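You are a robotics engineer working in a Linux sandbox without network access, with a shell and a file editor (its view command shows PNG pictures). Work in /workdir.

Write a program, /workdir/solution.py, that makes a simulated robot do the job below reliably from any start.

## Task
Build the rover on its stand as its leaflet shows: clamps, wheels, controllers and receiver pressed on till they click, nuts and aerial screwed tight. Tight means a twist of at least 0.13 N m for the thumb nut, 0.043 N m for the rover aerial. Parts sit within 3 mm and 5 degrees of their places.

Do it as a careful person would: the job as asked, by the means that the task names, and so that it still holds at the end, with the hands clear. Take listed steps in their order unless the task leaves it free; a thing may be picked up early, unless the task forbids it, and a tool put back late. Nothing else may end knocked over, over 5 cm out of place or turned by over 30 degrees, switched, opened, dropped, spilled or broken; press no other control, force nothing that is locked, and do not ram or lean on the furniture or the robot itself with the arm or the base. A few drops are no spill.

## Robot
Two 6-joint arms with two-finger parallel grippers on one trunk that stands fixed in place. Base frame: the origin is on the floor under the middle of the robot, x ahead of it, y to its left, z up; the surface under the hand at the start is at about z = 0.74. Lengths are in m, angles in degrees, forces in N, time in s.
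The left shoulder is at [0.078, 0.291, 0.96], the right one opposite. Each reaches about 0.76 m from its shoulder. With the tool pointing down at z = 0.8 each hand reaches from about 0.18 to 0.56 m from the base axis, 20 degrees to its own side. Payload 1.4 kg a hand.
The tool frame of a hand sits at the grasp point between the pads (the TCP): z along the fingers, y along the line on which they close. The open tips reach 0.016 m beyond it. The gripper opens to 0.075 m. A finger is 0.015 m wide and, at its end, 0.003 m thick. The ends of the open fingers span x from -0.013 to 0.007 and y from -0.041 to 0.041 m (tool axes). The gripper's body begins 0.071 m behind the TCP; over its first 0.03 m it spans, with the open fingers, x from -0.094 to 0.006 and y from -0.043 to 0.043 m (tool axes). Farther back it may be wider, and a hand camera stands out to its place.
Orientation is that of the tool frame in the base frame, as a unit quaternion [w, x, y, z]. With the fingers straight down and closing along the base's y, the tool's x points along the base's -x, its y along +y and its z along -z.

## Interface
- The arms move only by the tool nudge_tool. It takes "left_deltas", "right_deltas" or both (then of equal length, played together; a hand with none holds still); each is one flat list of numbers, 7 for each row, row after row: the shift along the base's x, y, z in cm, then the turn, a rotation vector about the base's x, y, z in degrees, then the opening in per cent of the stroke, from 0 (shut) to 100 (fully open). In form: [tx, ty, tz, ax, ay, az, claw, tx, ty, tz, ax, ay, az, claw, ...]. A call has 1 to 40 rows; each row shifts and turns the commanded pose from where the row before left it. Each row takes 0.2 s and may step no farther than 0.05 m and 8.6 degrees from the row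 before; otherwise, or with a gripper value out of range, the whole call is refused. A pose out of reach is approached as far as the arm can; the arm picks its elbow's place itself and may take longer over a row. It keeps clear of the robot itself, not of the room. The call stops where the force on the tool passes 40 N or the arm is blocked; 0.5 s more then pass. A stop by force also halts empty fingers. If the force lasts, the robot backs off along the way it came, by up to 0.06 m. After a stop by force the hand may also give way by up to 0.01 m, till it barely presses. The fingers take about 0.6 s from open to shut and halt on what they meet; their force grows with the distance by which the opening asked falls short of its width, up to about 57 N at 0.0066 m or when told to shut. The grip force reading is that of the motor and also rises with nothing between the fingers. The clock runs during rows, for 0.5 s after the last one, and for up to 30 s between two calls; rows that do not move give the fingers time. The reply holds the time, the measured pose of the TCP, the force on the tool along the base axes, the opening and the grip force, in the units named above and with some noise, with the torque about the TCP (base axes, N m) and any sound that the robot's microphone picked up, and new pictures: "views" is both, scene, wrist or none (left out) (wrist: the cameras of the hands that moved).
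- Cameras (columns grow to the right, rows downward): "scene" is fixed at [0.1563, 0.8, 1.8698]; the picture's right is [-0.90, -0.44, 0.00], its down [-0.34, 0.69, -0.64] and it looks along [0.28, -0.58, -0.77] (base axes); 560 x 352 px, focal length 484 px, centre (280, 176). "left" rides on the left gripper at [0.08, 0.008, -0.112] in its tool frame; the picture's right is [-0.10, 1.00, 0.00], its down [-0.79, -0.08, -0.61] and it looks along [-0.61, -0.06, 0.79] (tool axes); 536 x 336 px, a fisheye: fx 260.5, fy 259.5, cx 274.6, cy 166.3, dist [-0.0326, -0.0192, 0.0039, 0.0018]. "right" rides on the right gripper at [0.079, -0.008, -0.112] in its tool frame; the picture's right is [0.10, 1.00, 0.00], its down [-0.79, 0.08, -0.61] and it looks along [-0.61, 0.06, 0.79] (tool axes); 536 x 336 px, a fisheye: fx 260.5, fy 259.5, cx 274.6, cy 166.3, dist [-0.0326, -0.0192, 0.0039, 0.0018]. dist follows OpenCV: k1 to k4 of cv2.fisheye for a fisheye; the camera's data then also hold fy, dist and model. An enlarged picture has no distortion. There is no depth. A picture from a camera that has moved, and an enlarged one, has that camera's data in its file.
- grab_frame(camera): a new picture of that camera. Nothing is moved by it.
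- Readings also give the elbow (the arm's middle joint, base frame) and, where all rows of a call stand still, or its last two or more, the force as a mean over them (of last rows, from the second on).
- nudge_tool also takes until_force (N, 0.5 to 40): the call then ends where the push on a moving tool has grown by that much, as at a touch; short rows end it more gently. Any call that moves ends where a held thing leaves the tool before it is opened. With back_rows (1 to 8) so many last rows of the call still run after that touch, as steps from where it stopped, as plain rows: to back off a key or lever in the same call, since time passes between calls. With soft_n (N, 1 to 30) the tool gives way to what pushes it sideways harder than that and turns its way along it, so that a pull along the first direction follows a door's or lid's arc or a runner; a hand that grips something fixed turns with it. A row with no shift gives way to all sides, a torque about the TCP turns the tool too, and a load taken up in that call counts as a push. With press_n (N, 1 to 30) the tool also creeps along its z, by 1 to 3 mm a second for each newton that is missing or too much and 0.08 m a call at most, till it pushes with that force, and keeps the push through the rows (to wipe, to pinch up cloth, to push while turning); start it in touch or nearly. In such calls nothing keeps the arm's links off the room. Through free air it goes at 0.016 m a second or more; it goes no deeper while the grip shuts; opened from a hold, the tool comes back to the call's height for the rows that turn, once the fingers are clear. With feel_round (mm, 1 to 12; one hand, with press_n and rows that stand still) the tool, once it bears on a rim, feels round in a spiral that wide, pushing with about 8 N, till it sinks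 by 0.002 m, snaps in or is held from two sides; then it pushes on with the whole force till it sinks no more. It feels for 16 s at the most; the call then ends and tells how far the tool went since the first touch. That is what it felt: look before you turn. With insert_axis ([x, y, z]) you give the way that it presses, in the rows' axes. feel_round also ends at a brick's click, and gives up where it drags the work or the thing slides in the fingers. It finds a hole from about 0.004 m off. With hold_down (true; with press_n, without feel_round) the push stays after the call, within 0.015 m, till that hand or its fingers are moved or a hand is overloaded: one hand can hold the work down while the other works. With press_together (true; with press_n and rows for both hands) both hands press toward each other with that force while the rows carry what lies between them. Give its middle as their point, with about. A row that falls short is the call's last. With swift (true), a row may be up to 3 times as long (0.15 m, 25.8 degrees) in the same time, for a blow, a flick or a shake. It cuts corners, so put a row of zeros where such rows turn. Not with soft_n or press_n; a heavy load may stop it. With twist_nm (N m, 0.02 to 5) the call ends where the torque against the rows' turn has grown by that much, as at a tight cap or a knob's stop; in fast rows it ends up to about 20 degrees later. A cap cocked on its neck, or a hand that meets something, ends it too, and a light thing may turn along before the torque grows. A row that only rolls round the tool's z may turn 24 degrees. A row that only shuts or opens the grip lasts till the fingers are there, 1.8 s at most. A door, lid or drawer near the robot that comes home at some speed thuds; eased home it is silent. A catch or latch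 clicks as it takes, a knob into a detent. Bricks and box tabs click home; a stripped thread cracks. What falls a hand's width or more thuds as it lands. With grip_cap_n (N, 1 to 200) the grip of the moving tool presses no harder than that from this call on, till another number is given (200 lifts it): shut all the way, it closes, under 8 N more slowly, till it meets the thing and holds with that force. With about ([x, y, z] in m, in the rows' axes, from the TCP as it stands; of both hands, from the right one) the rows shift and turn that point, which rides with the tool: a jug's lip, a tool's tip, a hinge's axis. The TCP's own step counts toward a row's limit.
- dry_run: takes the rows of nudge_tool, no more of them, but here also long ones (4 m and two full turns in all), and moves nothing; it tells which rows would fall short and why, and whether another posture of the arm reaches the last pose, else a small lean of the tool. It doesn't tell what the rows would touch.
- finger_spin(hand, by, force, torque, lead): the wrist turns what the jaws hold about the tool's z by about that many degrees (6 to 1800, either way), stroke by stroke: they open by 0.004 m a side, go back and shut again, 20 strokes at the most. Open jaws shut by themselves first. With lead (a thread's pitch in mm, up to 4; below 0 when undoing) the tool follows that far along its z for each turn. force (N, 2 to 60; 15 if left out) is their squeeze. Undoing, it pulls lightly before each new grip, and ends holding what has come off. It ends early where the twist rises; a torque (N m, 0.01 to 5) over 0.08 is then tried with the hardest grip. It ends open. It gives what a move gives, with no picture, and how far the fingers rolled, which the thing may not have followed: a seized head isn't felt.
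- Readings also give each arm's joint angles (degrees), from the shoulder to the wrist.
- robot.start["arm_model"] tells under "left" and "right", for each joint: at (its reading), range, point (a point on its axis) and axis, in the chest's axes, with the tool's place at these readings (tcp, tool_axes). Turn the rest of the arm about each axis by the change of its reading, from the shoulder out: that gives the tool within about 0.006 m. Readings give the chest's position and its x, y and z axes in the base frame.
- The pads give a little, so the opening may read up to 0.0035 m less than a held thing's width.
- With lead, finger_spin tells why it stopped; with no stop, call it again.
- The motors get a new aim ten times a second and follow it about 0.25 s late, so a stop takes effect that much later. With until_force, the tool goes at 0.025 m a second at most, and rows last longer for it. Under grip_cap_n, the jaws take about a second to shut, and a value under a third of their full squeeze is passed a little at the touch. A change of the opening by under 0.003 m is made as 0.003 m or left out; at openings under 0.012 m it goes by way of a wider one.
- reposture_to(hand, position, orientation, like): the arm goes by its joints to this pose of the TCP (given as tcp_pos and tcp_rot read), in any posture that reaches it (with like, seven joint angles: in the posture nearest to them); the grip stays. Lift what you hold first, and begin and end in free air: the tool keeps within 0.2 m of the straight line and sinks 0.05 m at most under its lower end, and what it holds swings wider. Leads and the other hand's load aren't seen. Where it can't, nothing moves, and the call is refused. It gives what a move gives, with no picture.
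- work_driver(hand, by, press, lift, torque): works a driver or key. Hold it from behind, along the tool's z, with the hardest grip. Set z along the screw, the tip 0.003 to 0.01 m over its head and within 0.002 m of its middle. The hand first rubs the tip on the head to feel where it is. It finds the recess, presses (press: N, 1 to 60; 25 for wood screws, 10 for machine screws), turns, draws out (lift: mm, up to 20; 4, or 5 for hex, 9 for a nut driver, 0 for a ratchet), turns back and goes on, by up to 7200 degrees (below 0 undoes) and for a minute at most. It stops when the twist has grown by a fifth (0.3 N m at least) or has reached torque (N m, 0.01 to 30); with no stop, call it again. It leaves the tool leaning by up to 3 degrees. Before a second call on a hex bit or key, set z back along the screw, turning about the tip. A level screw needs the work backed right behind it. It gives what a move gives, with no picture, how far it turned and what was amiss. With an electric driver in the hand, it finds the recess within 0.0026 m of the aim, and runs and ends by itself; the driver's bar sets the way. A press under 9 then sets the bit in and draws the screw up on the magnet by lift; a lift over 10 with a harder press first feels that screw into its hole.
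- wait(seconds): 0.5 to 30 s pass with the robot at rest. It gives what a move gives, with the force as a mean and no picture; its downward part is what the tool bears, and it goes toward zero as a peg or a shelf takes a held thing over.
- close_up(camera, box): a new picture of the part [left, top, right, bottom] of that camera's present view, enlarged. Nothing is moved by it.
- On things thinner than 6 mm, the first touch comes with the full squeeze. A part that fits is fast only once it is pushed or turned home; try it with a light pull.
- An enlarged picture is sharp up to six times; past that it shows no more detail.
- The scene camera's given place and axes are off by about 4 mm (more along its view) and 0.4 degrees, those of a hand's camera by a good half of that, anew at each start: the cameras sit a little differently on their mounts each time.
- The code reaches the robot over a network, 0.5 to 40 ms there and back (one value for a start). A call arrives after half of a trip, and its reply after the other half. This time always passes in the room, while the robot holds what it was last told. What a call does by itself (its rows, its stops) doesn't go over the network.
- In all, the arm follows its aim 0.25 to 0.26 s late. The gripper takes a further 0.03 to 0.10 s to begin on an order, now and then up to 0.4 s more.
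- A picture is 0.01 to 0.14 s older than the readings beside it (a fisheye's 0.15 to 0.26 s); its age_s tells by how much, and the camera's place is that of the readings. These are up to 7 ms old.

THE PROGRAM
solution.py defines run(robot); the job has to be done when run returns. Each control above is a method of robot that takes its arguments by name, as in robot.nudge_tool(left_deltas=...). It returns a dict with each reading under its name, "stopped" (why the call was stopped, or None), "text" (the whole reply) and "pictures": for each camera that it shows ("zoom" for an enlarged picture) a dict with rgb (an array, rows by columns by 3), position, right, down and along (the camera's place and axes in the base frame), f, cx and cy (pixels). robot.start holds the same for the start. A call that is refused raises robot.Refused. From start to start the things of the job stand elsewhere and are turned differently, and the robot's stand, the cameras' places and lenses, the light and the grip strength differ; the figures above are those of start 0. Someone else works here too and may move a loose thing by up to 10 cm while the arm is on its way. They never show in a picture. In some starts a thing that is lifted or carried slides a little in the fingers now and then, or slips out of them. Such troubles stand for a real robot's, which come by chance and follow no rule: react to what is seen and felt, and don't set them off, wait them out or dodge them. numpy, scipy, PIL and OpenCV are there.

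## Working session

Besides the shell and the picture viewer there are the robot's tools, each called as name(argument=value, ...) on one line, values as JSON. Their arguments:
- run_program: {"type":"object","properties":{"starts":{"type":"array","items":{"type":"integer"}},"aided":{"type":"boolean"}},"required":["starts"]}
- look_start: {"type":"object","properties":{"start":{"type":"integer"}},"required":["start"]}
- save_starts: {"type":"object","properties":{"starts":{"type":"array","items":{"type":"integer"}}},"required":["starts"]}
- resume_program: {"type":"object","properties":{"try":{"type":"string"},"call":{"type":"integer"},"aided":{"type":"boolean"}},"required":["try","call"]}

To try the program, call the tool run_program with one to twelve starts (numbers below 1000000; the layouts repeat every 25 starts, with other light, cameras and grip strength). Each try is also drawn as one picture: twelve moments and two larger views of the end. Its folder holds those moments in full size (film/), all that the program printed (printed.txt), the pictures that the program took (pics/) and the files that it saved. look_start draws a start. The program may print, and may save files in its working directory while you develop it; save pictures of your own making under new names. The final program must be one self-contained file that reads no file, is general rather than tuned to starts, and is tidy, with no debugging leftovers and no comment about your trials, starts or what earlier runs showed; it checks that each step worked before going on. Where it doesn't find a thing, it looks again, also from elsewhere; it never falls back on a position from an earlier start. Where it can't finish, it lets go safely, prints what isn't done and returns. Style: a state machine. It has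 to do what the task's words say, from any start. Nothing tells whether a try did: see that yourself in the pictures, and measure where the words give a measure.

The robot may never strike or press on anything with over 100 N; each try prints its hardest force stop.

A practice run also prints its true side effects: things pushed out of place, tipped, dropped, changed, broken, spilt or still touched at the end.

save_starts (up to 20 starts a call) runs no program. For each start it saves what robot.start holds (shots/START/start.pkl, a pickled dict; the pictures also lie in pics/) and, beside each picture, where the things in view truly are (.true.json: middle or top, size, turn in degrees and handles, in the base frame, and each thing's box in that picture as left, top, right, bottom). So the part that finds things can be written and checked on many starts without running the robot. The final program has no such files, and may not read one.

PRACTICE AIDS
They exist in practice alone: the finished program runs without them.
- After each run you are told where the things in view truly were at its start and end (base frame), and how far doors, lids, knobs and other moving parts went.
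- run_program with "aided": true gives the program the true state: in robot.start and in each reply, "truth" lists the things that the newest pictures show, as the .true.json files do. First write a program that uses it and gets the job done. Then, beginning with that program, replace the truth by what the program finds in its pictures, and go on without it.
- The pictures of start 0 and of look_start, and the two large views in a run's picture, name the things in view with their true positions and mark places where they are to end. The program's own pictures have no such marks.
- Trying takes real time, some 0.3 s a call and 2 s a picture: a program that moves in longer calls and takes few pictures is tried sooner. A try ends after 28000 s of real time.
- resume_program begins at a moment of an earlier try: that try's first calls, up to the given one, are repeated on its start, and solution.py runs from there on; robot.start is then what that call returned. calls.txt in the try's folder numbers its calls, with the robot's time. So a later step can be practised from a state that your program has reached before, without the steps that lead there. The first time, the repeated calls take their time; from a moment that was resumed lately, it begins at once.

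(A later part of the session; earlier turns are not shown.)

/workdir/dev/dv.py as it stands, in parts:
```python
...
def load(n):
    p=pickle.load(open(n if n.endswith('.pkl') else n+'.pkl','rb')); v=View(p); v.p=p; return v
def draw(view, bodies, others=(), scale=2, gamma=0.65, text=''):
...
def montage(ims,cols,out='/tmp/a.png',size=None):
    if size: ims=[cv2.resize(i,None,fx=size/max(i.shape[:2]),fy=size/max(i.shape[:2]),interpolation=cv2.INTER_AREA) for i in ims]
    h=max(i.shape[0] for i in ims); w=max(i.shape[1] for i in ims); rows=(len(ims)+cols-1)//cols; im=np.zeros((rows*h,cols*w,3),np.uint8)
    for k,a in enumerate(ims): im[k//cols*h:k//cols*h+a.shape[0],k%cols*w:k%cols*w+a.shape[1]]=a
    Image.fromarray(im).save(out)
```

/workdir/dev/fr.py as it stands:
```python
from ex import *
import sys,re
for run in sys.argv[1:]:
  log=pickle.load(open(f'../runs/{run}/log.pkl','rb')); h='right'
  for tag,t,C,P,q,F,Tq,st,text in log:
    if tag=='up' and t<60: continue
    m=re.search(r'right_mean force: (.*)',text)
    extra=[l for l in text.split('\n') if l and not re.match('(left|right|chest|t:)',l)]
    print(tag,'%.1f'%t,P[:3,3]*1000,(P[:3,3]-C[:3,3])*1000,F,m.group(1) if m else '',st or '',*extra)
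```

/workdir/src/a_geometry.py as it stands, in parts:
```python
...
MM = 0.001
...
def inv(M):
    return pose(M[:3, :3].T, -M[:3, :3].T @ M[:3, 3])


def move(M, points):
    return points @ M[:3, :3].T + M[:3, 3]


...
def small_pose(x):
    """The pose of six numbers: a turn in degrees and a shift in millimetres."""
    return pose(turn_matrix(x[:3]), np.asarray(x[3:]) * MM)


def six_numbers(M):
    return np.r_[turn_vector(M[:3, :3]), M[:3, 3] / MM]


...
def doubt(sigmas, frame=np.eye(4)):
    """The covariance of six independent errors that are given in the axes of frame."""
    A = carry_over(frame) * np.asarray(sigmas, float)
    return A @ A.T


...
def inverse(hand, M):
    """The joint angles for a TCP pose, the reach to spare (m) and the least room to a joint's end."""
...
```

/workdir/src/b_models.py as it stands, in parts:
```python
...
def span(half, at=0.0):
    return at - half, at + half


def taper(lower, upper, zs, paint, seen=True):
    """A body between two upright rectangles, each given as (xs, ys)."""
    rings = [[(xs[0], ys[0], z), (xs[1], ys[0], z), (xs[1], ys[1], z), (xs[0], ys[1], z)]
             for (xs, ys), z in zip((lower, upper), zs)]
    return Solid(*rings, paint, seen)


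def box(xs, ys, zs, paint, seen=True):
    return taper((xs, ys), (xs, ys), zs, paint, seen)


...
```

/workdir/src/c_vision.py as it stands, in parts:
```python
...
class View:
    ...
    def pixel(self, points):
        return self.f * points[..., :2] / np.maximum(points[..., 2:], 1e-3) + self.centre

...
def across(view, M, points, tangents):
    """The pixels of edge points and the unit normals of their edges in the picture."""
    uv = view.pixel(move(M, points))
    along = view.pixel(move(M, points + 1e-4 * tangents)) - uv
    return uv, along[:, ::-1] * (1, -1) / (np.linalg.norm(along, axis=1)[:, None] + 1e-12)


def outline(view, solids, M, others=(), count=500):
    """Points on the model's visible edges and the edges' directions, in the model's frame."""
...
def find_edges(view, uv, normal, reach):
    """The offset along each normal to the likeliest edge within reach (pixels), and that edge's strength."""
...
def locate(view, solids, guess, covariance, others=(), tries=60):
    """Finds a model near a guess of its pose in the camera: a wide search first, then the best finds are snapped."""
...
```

```bash
cd /workdir/dev; python3 fr.py 009_start1
```

```text
go 3.5 [ 579.1 -149.7  880.7] [-0.9  0.3  0.7] [0.5, -0.1, -0.2] [0.93, 0.33, 0.41] 
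zero 4.2 [ 579.1 -149.7  880.7] [-0.9  0.3  0.7] [0.5, 0.3, 0.0] [1.18, 0.37, 0.42] 
zero 5.0 [ 579.  -149.7  880.7] [-1.   0.3  0.7] [1.0, 0.2, -0.2] [1.17, 0.38, 0.74] 
zero 5.7 [ 579.  -149.7  880.7] [-1.   0.3  0.7] [0.9, 1.1, 0.4] [1.2, 0.24, 0.88] 
zero 6.4 [ 579.  -149.7  880.7] [-1.   0.3  0.7] [0.1, 0.6, 0.7] [1.32, 0.43, 0.36] 
zero 7.1 [ 579.  -149.7  880.6] [-1.   0.3  0.6] [1.5, 1.0, 0.6] [1.57, 0.51, 0.58] 
dz 8.4 [ 579.  -149.7  880.6] [-1.   0.3  1.1] [1.2, 1.2, 0.4] [1.23, 0.23, 0.45] 
dz 9.7 [ 579.2 -149.8  880.6] [-0.8  0.2  1.6] [-0.6, -0.1, -0.8] [-1.86, -0.45, 0.15] 
dz 11.1 [ 579.2 -149.8  880.6] [-0.8  0.2  2.1] [-0.6, 0.2, 0.2] [-0.22, 0.01, 0.58] 
dz 12.4 [ 579.6 -149.6  879.7] [-0.4  0.4  1.7] [-0.4, 0.0, -0.2] [-2.1, -0.3, 0.12] 
dz 13.7 [ 579.6 -149.6  879.7] [-0.4  0.4  2.2] [-1.5, -0.1, -0.3] [-0.79, 0.0, 0.31] 
dz 15.0 [ 580.4 -149.6  879.7] [0.4 0.4 2.7] [0.6, 1.1, 0.8] [0.39, 0.59, 1.64] 
dz 16.3 [ 580.4 -149.6  879.6] [0.4 0.4 3.1] [-0.8, -0.4, -0.5] [0.09, 0.05, 0.61] 
dz 17.6 [ 580.3 -149.5  878.9] [0.3 0.5 2.9] [0.0, 0.4, 1.3] [1.46, 0.29, 0.87] 
dx 18.9 [ 580.5 -149.7  878. ] [0.  0.3 2. ] [-2.8, -0.7, 0.4] [-3.96, -1.17, -0.3] 
dx 20.2 [ 580.5 -149.7  878. ] [-0.5  0.3  2. ] [-1.8, -1.0, -0.6] [-2.41, -0.26, 0.05] 
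dx 21.6 [ 581.4 -149.4  877.9] [-0.1  0.6  1.9] [-2.0, -0.2, -1.0] [-3.64, -0.86, -0.07] 
dx 22.9 [ 581.5 -149.4  877.9] [-0.5  0.6  1.9] [-2.4, -0.2, 0.5] [-2.3, -0.63, -0.21] 
dx 24.2 [ 581.6 -149.6  877.8] [-0.9  0.4  1.8] [-2.7, -1.0, -0.7] [-4.23, -0.98, -0.31] 
dx 25.5 [ 581.6 -149.6  877.9] [-1.4  0.4  1.9] [-2.3, -1.1, 0.2] [-2.94, -0.42, -0.13] 
dy 26.8 [ 582.5 -148.7  877.7] [-0.5  0.8  1.7] [-2.2, -0.6, 0.7] [-3.01, -0.73, -0.26] 
dy 28.1 [ 582.5 -148.5  877.7] [-0.5  0.5  1.7] [-2.2, 0.3, -0.4] [-3.1, -0.96, -0.38] 
dy 29.4 [ 582.3 -147.9  877.7] [-0.7  0.6  1.7] [-1.9, -0.7, 0.3] [-0.72, -0.4, -0.02] 
dy 30.7 [ 582.4 -148.   877.8] [-0.6  0.   1.8] [-2.6, -1.0, -0.3] [-4.02, -1.15, -0.43] 
dy 32.0 [ 582.6 -147.9  878.5] [-0.4 -0.4  2.5] [-2.5, -1.3, -0.1] [-2.66, -0.75, -0.71] 
dy 33.4 [ 582.5 -147.4  878.6] [-0.5 -0.4  2.6] [-2.8, -0.4, -0.4] [-2.94, -1.48, 0.0] 
dn1 35.4 [ 584.8 -147.7  881.7] [ 1.8 -0.7  5.7] [0.2, 0.6, 0.6] [0.25, 0.24, 1.35] 
dn1 37.4 [ 583.8 -147.9  879.6] [ 0.8 -0.9  3.6] [-0.1, 1.0, 1.0] [1.9, 0.17, 1.37] 
dn1 39.4 [ 583.9 -147.3  880. ] [ 0.9 -0.3  4. ] [-0.2, 0.4, 0.8] [0.01, -0.03, 1.63] 
dn1 41.5 [ 583.8 -146.8  880.8] [0.8 0.2 4.8] [0.8, 0.0, 0.5] [1.1, 0.28, 1.47] 
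dn4 44.1 [ 583.9 -147.6  879.9] [ 0.9 -0.6  3.9] [0.0, 0.6, 1.0] [-0.17, 0.04, 1.51] 
dn4 46.7 [ 584.1 -147.2  879.3] [ 1.1 -0.2  3.3] [-0.4, -0.2, 1.7] [0.74, 0.13, 0.59] 
dn4 49.4 [ 584.1 -146.9  879.7] [1.1 0.1 3.7] [0.1, 0.0, 0.2] [0.7, 0.39, 0.93] 
dn4 52.0 [ 583.3 -147.   878.4] [0.3 0.  2.4] [-0.8, -0.5, 0.1] [-2.54, -0.69, 0.82] 
dn12 56.2 [ 583.3 -147.   879.3] [0.3 0.  3.3] [-0.3, -0.3, 0.6] [0.67, 0.07, 0.76] 
dn12 60.4 [ 582.7 -146.7  878.9] [-0.3  0.3  2.9] [0.7, -0.3, 0.7] [0.79, -0.31, 1.27] 
up 61.1 [ 580.9 -146.6  885.4] [-2.1  0.4 -5.6] [-1.9, -0.7, -3.5]  
dn12 64.7 [ 582.8 -146.6  880.5] [-0.2  0.4  4.5] [0.0, -0.9, 0.1] [-1.41, -0.76, 0.95] 
up 65.4 [ 581.6 -146.4  888.5] [-1.4  0.6 -2.5] [0.0, 0.1, -2.2]  
dn12 68.9 [ 582.3 -147.5  880.3] [-0.7 -0.5  4.3] [0.5, 0.6, 0.7] [0.05, 0.01, 1.17] 
go 71.8 [ 417.6 -420.1  800.7] [-2.4 -0.1  0.7] [-1.3, 0.4, -0.4] [0.35, -0.31, -1.1] 
touch 72.8 [ 418.4 -420.   799.7] [-1.6  0.  69.7] [-0.7, 0.4, -0.3]  stopped in row 2 (right hand): the force on the tool changed by as much as was asked; the commanded pose now lies on the row's line, as far along as the tool got stopped in row 2 (right hand): the force on the tool changed by as much as was asked; the commanded pose now lies on the row's line, as far along as the tool got
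push 74.1 [ 419.1 -420.3  798.1] [ 0.7 -0.3  1.4] [-1.3, 0.6, -0.1] [-2.23, 0.89, 1.05] 
push 75.4 [ 420.1 -420.8  796.3] [ 1.7 -0.8  2.6] [-0.1, -0.4, 1.6] [0.3, -0.27, 1.59] 
push 76.7 [ 420.5 -420.7  793.3] [ 2.1 -0.7  2.6] [0.0, -0.1, 0.2] [0.03, -0.42, 1.65] 
push 78.1 [ 421.1 -421.1  790.4] [ 2.7 -1.1  2.7] [-0.9, 0.3, 0.6] [0.19, -0.37, 1.16] 
push 79.4 [ 420.4 -420.4  787.3] [ 2.  -0.4  2.6] [-0.1, 1.1, 0.0] [-0.67, 0.09, 1.37] 
push 80.7 [ 421.  -420.4  784.3] [ 2.6 -0.4  2.6] [-0.5, 0.5, 0.7] [-1.65, 0.15, 1.58] 
push 82.0 [ 420.9 -420.3  781.5] [ 2.5 -0.3  2.8] [-0.4, 0.1, 0.2] [0.2, -0.78, 1.62] 
push 83.3 [ 421.  -420.7  777.7] [ 2.6 -0.7  2. ] [0.1, -0.3, 1.5] [-0.86, 0.43, 1.28] 
push 84.6 [ 420.7 -420.9  775.4] [ 2.3 -0.9  2.7] [0.5, 0.1, 0.7] [1.02, -0.22, 0.9] 
push 85.9 [ 421.2 -421.   773.1] [ 2.8 -1.   3.4] [-0.7, 0.0, 0.3] [0.1, -0.07, 1.55] 
side 87.2 [ 420.9 -417.9  771.9] [ 2.5 -0.9  2.2] [0.5, -0.6, 1.1] [0.41, -0.76, 0.75] 
side 88.6 [ 420.2 -414.2  770.7] [ 1.8 -0.2  1. ] [0.3, -0.7, 0.1] [1.3, -1.04, 0.01] 
side 89.9 [ 420.1 -410.9  770. ] [1.7 0.1 0.3] [1.0, -0.5, 0.2] [1.26, -1.03, -0.64] 
side 91.2 [ 419.4 -407.3  769.2] [ 1.   0.7 -0.5] [0.9, -0.3, -0.6] [0.49, -1.22, -0.53] 
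side 92.5 [ 419.1 -404.4  768.6] [ 0.7  0.6 -1.1] [0.5, 0.1, 0.5] [0.24, -0.71, -0.68] 
fore 93.8 [ 422.4 -404.3  770. ] [1.  0.7 0.3] [-1.5, -0.8, 0.2] [-2.96, 0.48, 1.14] 
fore 95.1 [ 426.7 -405.1  771.4] [ 2.3 -0.1  1.7] [-1.2, -0.3, 1.0] [-2.79, 0.38, 0.64] 
fore 96.4 [ 429.2 -405.1  771.9] [ 1.8 -0.1  2.2] [-0.9, -0.2, 0.6] [-2.42, 0.37, 1.1] 
fore 97.8 [ 432.5 -404.7  770.8] [2.1 0.3 1.1] [-1.4, 0.0, 0.3] [-2.34, 0.25, 0.22] 
fore 99.1 [ 435.4 -405.1  770.6] [ 2.  -0.1  0.9] [-1.3, -0.5, 1.8] [-2.98, 0.26, 1.26] 
up 100.6 [ 432.6 -404.4  812.6] [-0.8  0.6 -2.1] [-0.3, -0.5, -1.3] [-0.79, -0.31, -1.89] 
press5 104.1 [ 435.2 -405.3  769.7] [  1.8  -0.3 -45. ] [-1.3, -0.1, 0.1] [-0.69, -0.1, 3.0] 
zero 105.2 [ 435.2 -405.3  769.7] [  1.8  -0.3 -45. ] [0.5, -0.1, 1.5] [-0.52, 0.02, 0.6] 
up 106.7 [ 432.5 -404.2  780.2] [ -0.9   0.8 -49.5] [-0.6, -0.6, -1.1] [-0.56, 0.01, -1.63] 
press15 110.2 [ 435.2 -405.1  756.7] [  1.8  -0.1 -73. ] [-7.8, 0.9, 16.5] [-4.5, 0.88, 11.94] 
zero 111.3 [ 435.2 -405.1  756.7] [  1.8  -0.1 -73. ] [-6.3, 2.0, 17.2] [-7.04, 1.58, 16.81] 
up 112.9 [ 435.3 -405.2  757.9] [  1.9  -0.2 -86.8] [-2.1, 0.3, 5.1] [-2.48, 0.37, 4.48] 
press30 116.4 [ 435.3 -405.3  755.2] [  1.9  -0.3 -89.5] [-14.4, 3.5, 31.4] [-12.44, 2.56, 26.72] 
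zero 117.5 [ 435.3 -405.3  755.2] [  1.9  -0.3 -89.5] [-14.9, 4.5, 30.9] [-14.47, 3.36, 30.92] 
up 119.0 [ 435.2 -405.   756.5] [   1.8   -0.  -103.2] [-7.4, 0.9, 18.8] [-6.99, 1.37, 18.35] 
feel 135.7 [ 435.  -407.2  757.4] [   1.6   -2.2 -102.3] [-2.5, 0.2, 11.8] [-4.37, 0.77, 11.89]  the right tool went since the first touch: [0.0004, -0.0003, 0.0]
zero 136.8 [ 434.9 -407.1  757.3] [   1.5   -2.1 -102.4] [-1.1, 0.2, 12.2] [-2.37, 0.64, 11.62] 
up 138.3 [ 434.9 -406.6  758.6] [   1.5   -1.6 -116.1] [0.8, -1.1, 0.3] [2.97, -0.98, -0.63] 
```

```bash
cd /workdir
cd runs/006_start7; cat > /tmp/g.py <<'E'
import sys; sys.path.insert(0,'/workdir/dev')
from dv import *
ims=[]
for n,G,ax,val in (('grip_side','G1',1,None),('grip_side2','G1',1,None),('grip_back','G2',0,None),('grip_back2','G2',0,None)):
    v=load(n); g=pickle.load(open(G+'.pkl','rb')); print(n,v.f,v.centre,type(g), v.p['cam'])
    M=g if isinstance(g,np.ndarray) else g[0]
    print(inv(M)@v.pose)
    im=cv2.resize((255*(v.rgb/255.)**.55).astype(np.uint8),None,fx=1.5,fy=1.5,interpolation=cv2.INTER_CUBIC)[::-1,::-1].copy()
    for k in range(0,804,50):
        cv2.line(im,(k,0),(k,8),(255,255,0)); cv2.putText(im,str(k),(k+2,18),0,.35,(255,255,0)); cv2.line(im,(0,k),(8,k),(255,255,0)); cv2.putText(im,str(k),(10,k+4),0,.35,(255,255,0))
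    ims.append(im)
montage(ims,2)
E
python3 /tmp/g.py; grep -n "G1\|G2" solution.py
```

```text
grip_side 543.2 [231.9 316.3] <class 'numpy.ndarray'> left
[[-1.    0.08  0.05 -0.01]
 [-0.05 -0.03 -1.    0.29]
 [-0.08 -1.    0.04 -0.08]
 [ 0.    0.    0.    1.  ]]
grip_side2 1660.8 [227.3 582.5] <class 'numpy.ndarray'> left
[[-1.    0.08  0.05 -0.01]
 [-0.05 -0.03 -1.    0.29]
 [-0.08 -1.    0.04 -0.08]
 [ 0.    0.    0.    1.  ]]
grip_back 550.0 [252.  318.9] <class 'numpy.ndarray'> left
[[-0.01  0.04  1.   -0.29]
 [-1.    0.07 -0.01  0.01]
 [-0.08 -1.    0.04 -0.08]
 [ 0.    0.    0.    1.  ]]
grip_back2 1674.5 [247.9 595.4] <class 'numpy.ndarray'> left
[[-0.01  0.04  1.   -0.29]
 [-1.    0.07 -0.01  0.01]
 [-0.08 -1.    0.04 -0.08]
 [ 0.    0.    0.    1.  ]]
22:    pickle.dump(G,open('G1.pkl','wb'))
26:    pickle.dump(G,open('G2.pkl','wb'))
```

View /tmp/a.png

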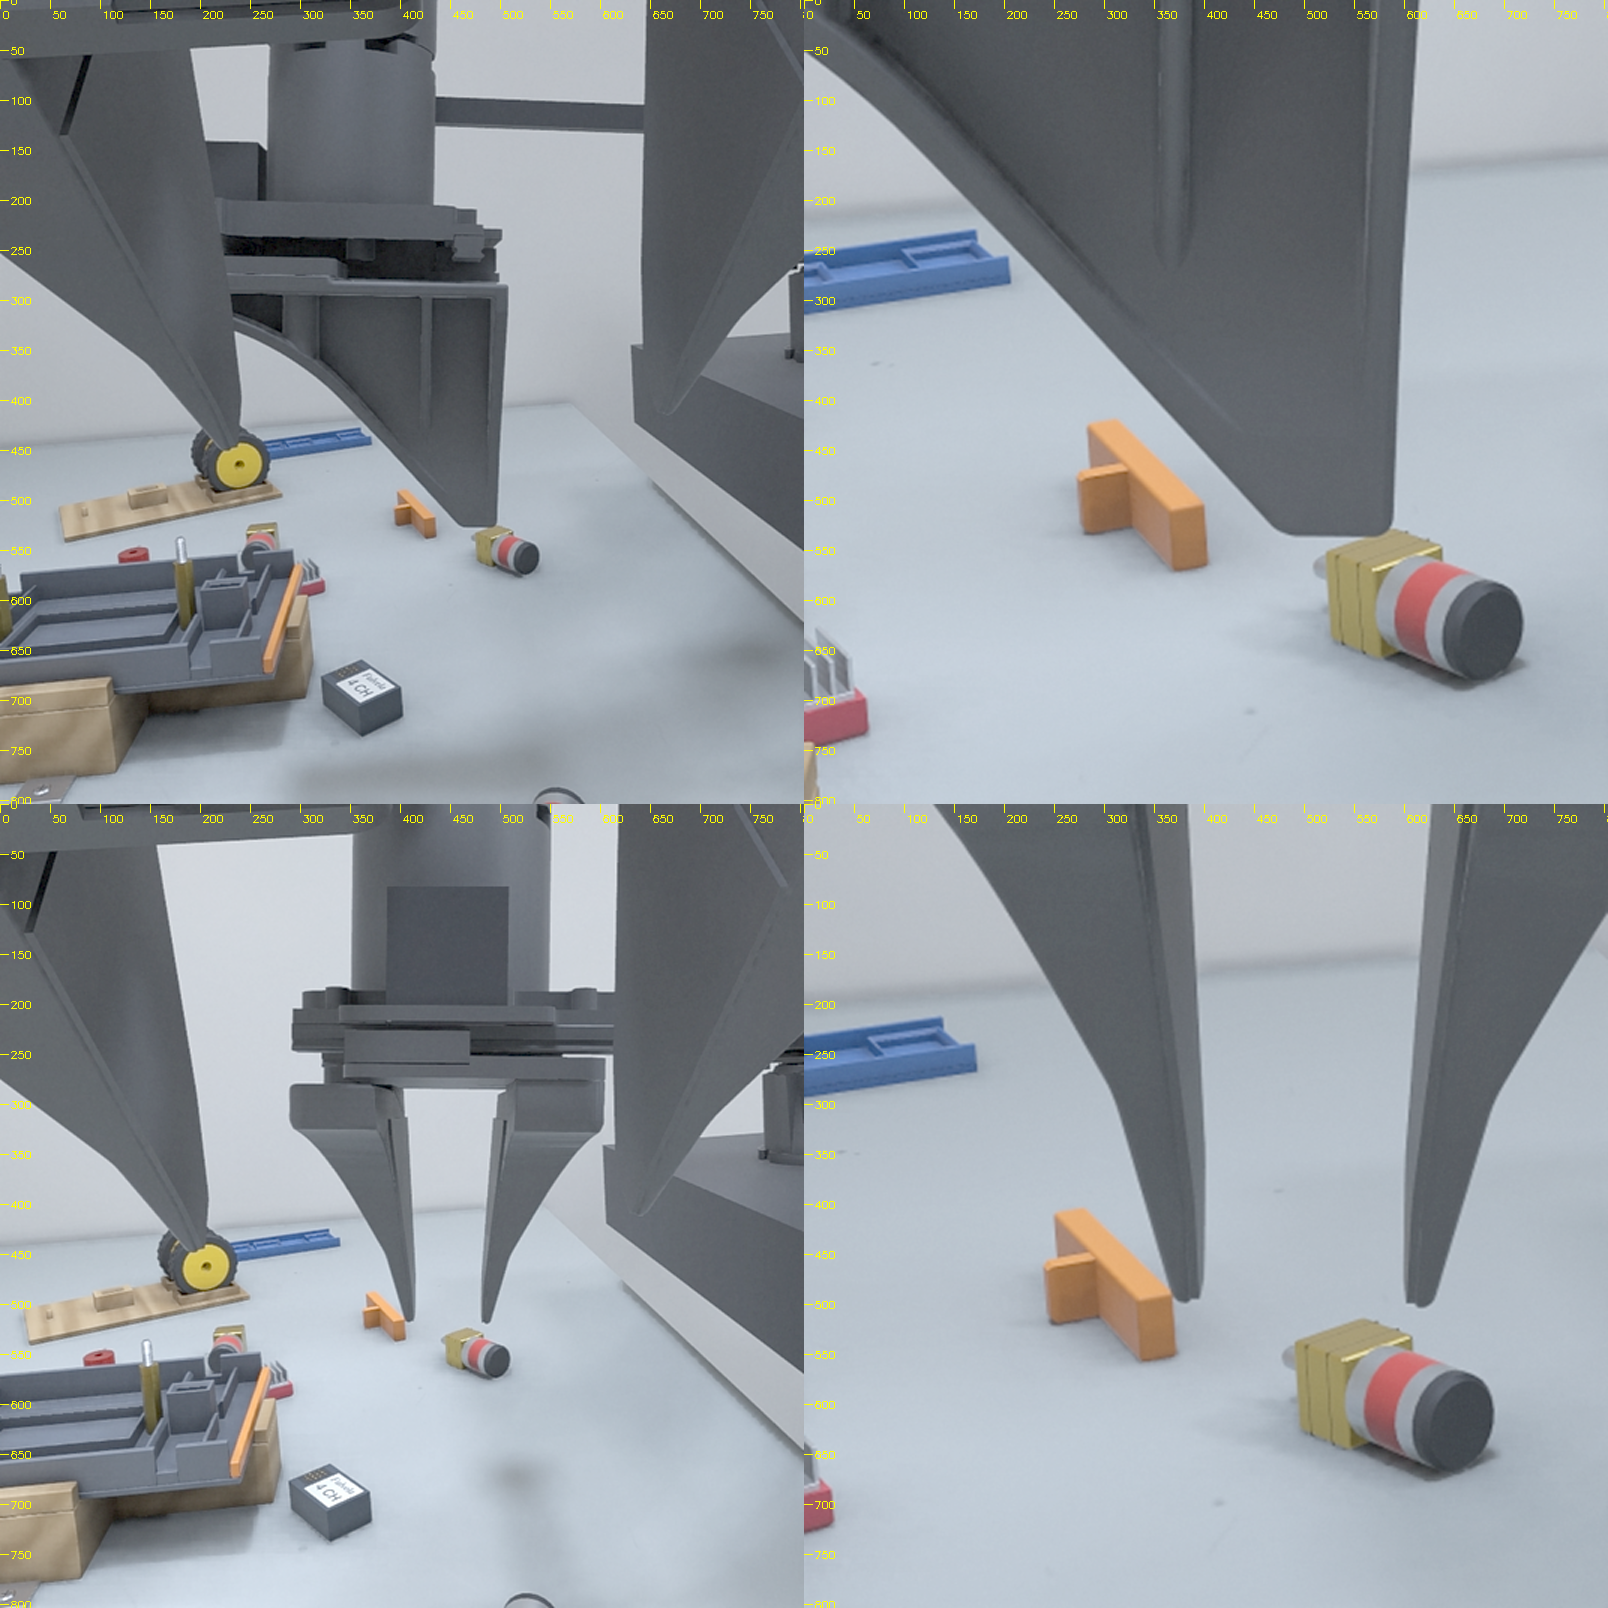

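```bash
cd /workdir; cat >> src/b_models.py <<'E'

FINGER = [((-7, 6), (0, 3.2), 16), ((-28.5, 6.3), (0.2, 10), -6.5), ((-65, 6.5), (2, 23), -40), ((-94, 6.5), (3.5, 26), -70)]
PALM = [box((-100, 6.5), span(45), (-102, -70), 'finger', False), box((-100, -14), span(30), (-200, -102), 'finger', False),
        box((-14, 80), span(14), (-136, -124), 'finger', False), box(span(16, 80), span(22), (-134, -98), 'finger', False)]


def fingers(width):
    """The two fingers in the tool's frame at an opening (m); only their last piece is true enough to be fitted."""
    rings = [[((xs, tuple(s * (y + width / MM / 2) for y in ys)), z) for xs, ys, z in FINGER] for s in (-1, 1)]
    return [taper(a[0], b[0], (a[1], b[1]), 'finger', a[1] > 0) for ring in rings for a, b in zip(ring, ring[1:])]
E
cat > /tmp/g.py <<'E'
import sys; sys.path.insert(0,'/workdir/dev')
from dv import *
import b_models
ims=[]
os.chdir('/workdir/runs/006_start7')
for n in ('fing100','fing60','fing30','fing0','motor1','rack0'):
    v=load(n); S=fingers(v.p['width'])
    for s in S: s.paint='grey'
    g=inv(v.pose)@v.p['tool']
    f=locate(v,S,g,doubt([.2,.2,.2,2,2,3],inv(g))); print(n,v.p['cam'],v.p['width'],v.f,f.found,six_numbers(g@inv(f.pose)))
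    for s in S: s.seen=True
    ims.append(draw(v,[(S,f.pose)],gamma=.5))
montage(ims,3,size=640)
out=pickle.load(open('/workdir/dev/cal1.pkl','rb'))
for run,(C,data) in out.items():
    print(run,[ (d['hand'][0],round(inverse(d['hand'],d['read'])[0][0],2),d['found']>.62) for d in data])
E
python3 /tmp/g.py
```

```text
fing100 right 0.075 654.8 0.48132780082987553 [ 0.08  0.09  0.04  0.15 -1.34  4.97]
fing60 right 0.0451 654.8 0.5567765567765568 [-0.02  0.01  0.15  0.45  0.2   4.09]
fing30 right 0.0219 654.8 0.47194719471947194 [ 0.04  0.05 -0.14  0.68 -1.02  2.51]
fing0 right 0.0 654.8 0.4854368932038835 [ 0.14 -0.02  0.15  0.71 -6.01 -1.01]
motor1 right 0.075 1209.3 0.0 [0. 0. 0. 0. 0. 0.]
rack0 right 0.075 575.3 0.48255813953488375 [ 0.09 -0.03  0.04  1.29 -2.67  5.24]
007_start1 [('r', np.float64(31.39), True), ('r', np.float64(29.72), False), ('r', np.float64(28.08), True), ('r', np.float64(25.93), False), ('r', np.float64(30.7), True), ('r', np.float64(26.78), True), ('r', np.float64(22.97), True), ('r', np.float64(31.13), True), ('r', np.float64(31.62), True), ('r', np.float64(31.24), True), ('r', np.float64(30.6), True), ('r', np.float64(30.94), True), ('r', np.float64(31.02), True), ('r', np.float64(30.95), True), ('r', np.float64(30.72), True), ('r', np.float64(30.98), True), ('l', np.float64(36.2), True), ('l', np.float64(32.35), True)]
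007_start2 [('r', np.float64(26.96), False), ('r', np.float64(25.4), False), ('r', np.float64(23.77), False), ('r', np.float64(21.29), True), ('r', np.float64(28.4), False), ('r', np.float64(26.45), True), ('r', np.float64(21.79), True), ('r', np.float64(18.4), True), ('r', np.float64(26.65), True), ('r', np.float64(27.35), False), ('r', np.float64(27.03), True), ('r', np.float64(26.27), True), ('r', np.float64(26.67), False), ('r', np.float64(26.86), True), ('r', np.float64(26.74), True), ('r', np.float64(26.51), True), ('r', np.float64(26.73), True), ('l', np.float64(41.22), True)]
007_start6 [('r', np.float64(19.37), True), ('r', np.float64(18.38), False), ('r', np.float64(15.97), True), ('r', np.float64(13.38), False), ('r', np.float64(21.8), True), ('r', np.float64(18.57), True), ('r', np.float64(12.98), True), ('r', np.float64(9.82), True), ('r', np.float64(19.33), True), ('r', np.float64(20.01), False), ('r', np.float64(19.63), True), ('r', np.float64(18.74), False), ('r', np.float64(19.31), True), ('r', np.float64(19.3), False), ('r', np.float64(19.38), False), ('r', np.float64(19.14), True), ('r', np.float64(19.41), True)]
```

View /tmp/a.png

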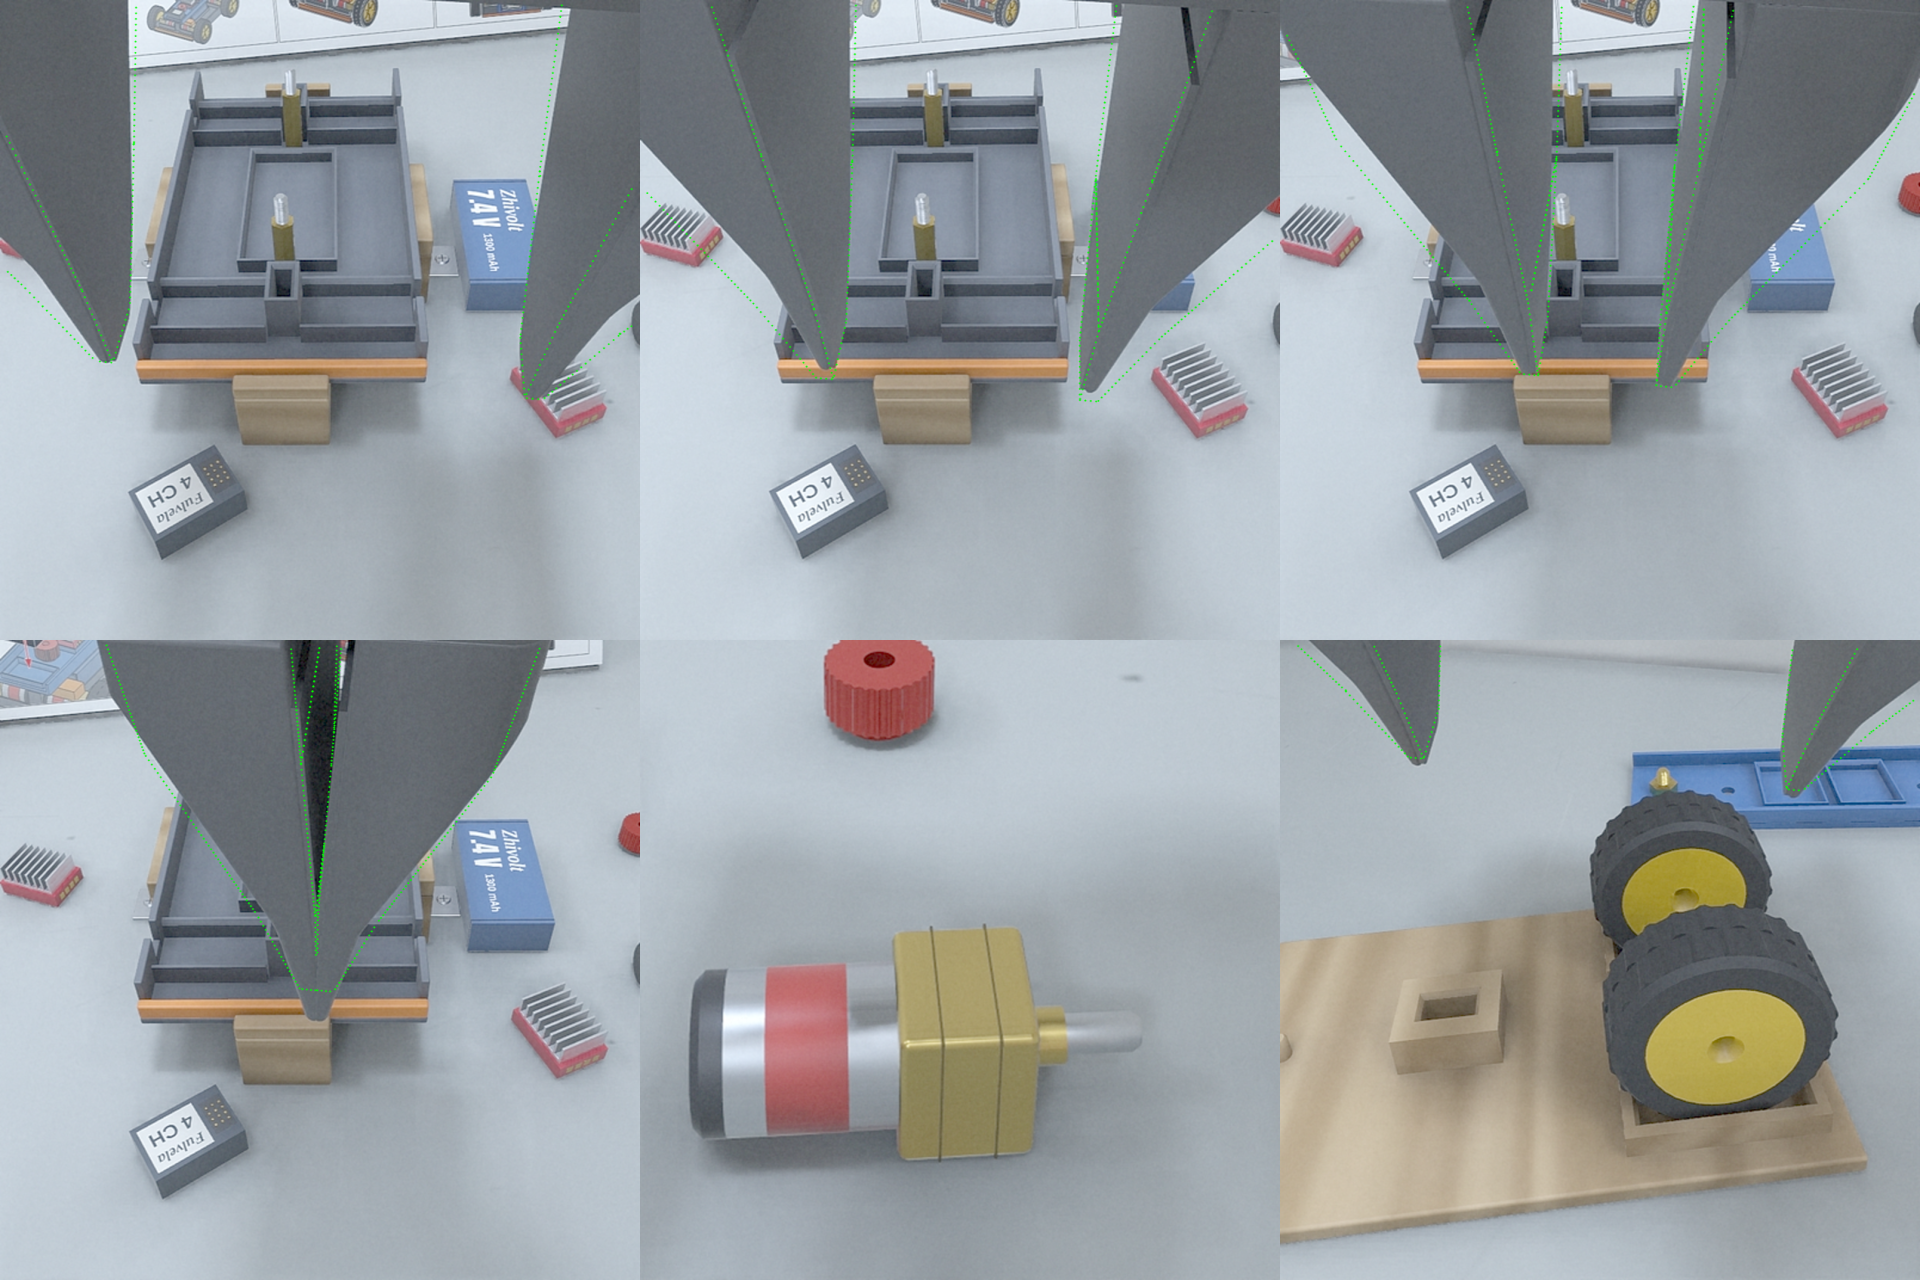

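```bash
cd /workdir; cat > /tmp/g.py <<'E'
import sys; sys.path.insert(0,'/workdir/dev')
from dv import *
from scipy.optimize import least_squares
os.chdir('/workdir/runs/006_start7')
V=[load(n) for n in ('fing100','fing60','fing30','fing0','rack0','rack1','rack2','deck0','deck1')]
V=[v for v in V if v.p['cam']=='right']
def model(p,w):
    t0,t1,z1,t2,r1,r2,sl,x0=p
    F=[((x0,6),(0,t0),16),((x0-sl*(16-z1),6),(r1,t1),z1),((x0-sl*46,6),(r2,t2),-30)]
    rings=[[((xs,tuple(s*(y+w/MM/2) for y in ys)),z) for xs,ys,z in F] for s in (-1,1)]
    return [taper(a[0],b[0],(a[1],b[1]),'grey') for ring in rings for a,b in zip(ring,ring[1:])]
p0=np.array([2.6,7,-5,16,0.1,1.5,.96,-7]); x=np.r_[p0,0,0,0,.3,-1,4]
def bind(S,pts):
    E=[(i,e) for i,s in enumerate(S) for e in s.edges[:,:2]]
    A=np.array([S[i].corners[e[0]] for i,e in E]); B=np.array([S[i].corners[e[1]] for i,e in E])
    t=np.clip(((pts[:,None]-A)*(B-A)).sum(2)/((B-A)**2).sum(1),0,1); d=np.linalg.norm(A+t[...,None]*(B-A)-pts[:,None],axis=2); k=d.argmin(1)
    return k,t[np.arange(len(k)),k]
def pts_of(S,k,t):
    C=np.vstack([s.corners[s.edges[:,:2]] for s in S]); return C[k,0]+t[:,None]*(C[k,1]-C[k,0])
for reach in (14,10,7,5,4,3,2,2):
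    obs=[]
    for v in V:
        S=model(x[:8],v.p['width']); M=inv(small_pose(x[8:]))@inv(v.pose)@v.p['tool']
        for s in S: s.sharp[:]=False
        pts,tan=outline(v,S,M)
        if len(pts)<10: continue
        k=pts[:,2]>-0.029; pts,tan=pts[k],tan[k]
        uv,n=across(v,M,pts,tan); off,st=find_edges(v,uv,n,reach); obs.append((v,bind(S,pts),uv+n*off[:,None],n,np.minimum(st,1)))
    def res(x):
        r=[(x[:8]-p0)/[2,3,4,5,1,2,.05,1],x[8:]/[.2,.2,.2,3,3,5]]
        for v,b,uv,n,w in obs:
            M=inv(small_pose(x[8:]))@inv(v.pose)@v.p['tool']
            r.append(((v.pixel(move(M,pts_of(model(x[:8],v.p['width']),*b)))-uv)*n).sum(1)*w)
        return np.concatenate(r)
    s=least_squares(res,x,loss='cauchy',f_scale=reach/4); x=s.x; print(reach,x,np.median(np.abs(s.fun)))
ims=[]
for v in V[:4]:
    M=inv(small_pose(x[8:]))@inv(v.pose)@v.p['tool']; ims.append(draw(v,[(model(x[:8],v.p['width']),M)],gamma=.5)[200:760])
montage(ims,2,size=900)
E
python3 /tmp/g.py
```

```text
14 [ 2.85  6.2  -4.72 15.44 -0.11  0.87  0.75 -5.53 -0.55  0.21 -0.25  0.15 -2.84  3.5 ] 0.9071214404942967
10 [ 2.85  6.07 -4.95 15.03 -0.2   0.95  0.76 -5.55 -0.21  0.08 -0.18  0.52 -1.97  3.63] 0.860245103101227
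7 [ 2.81  6.37 -5.41 15.49 -0.15  0.92  0.75 -5.63 -0.72  0.03 -0.19  0.63 -3.25  3.51] 0.8330266919182276
5 [ 2.77  6.73 -5.96 16.16 -0.08  0.86  0.73 -5.77 -1.43 -0.07 -0.2   0.88 -5.01  3.37] 0.7430186263212866
4 [ 2.8   7.04 -6.61 16.66 -0.05  0.82  0.72 -5.82 -1.85 -0.09 -0.21  0.94 -6.1   3.29] 0.6597655476010797
3 [ 2.78  7.25 -7.53 16.66 -0.01  0.78  0.72 -5.93 -1.71 -0.12 -0.18  0.99 -5.73  3.25] 0.6035307682555335
2 [ 2.79  7.36 -8.14 16.58  0.03  0.77  0.72 -5.99 -1.53 -0.15 -0.16  1.07 -5.29  3.24] 0.533070178440965
2 [ 2.78  7.47 -8.86 16.47  0.05  0.74  0.72 -6.1  -1.32 -0.16 -0.14  1.11 -4.76  3.26] 0.513672334623456
```

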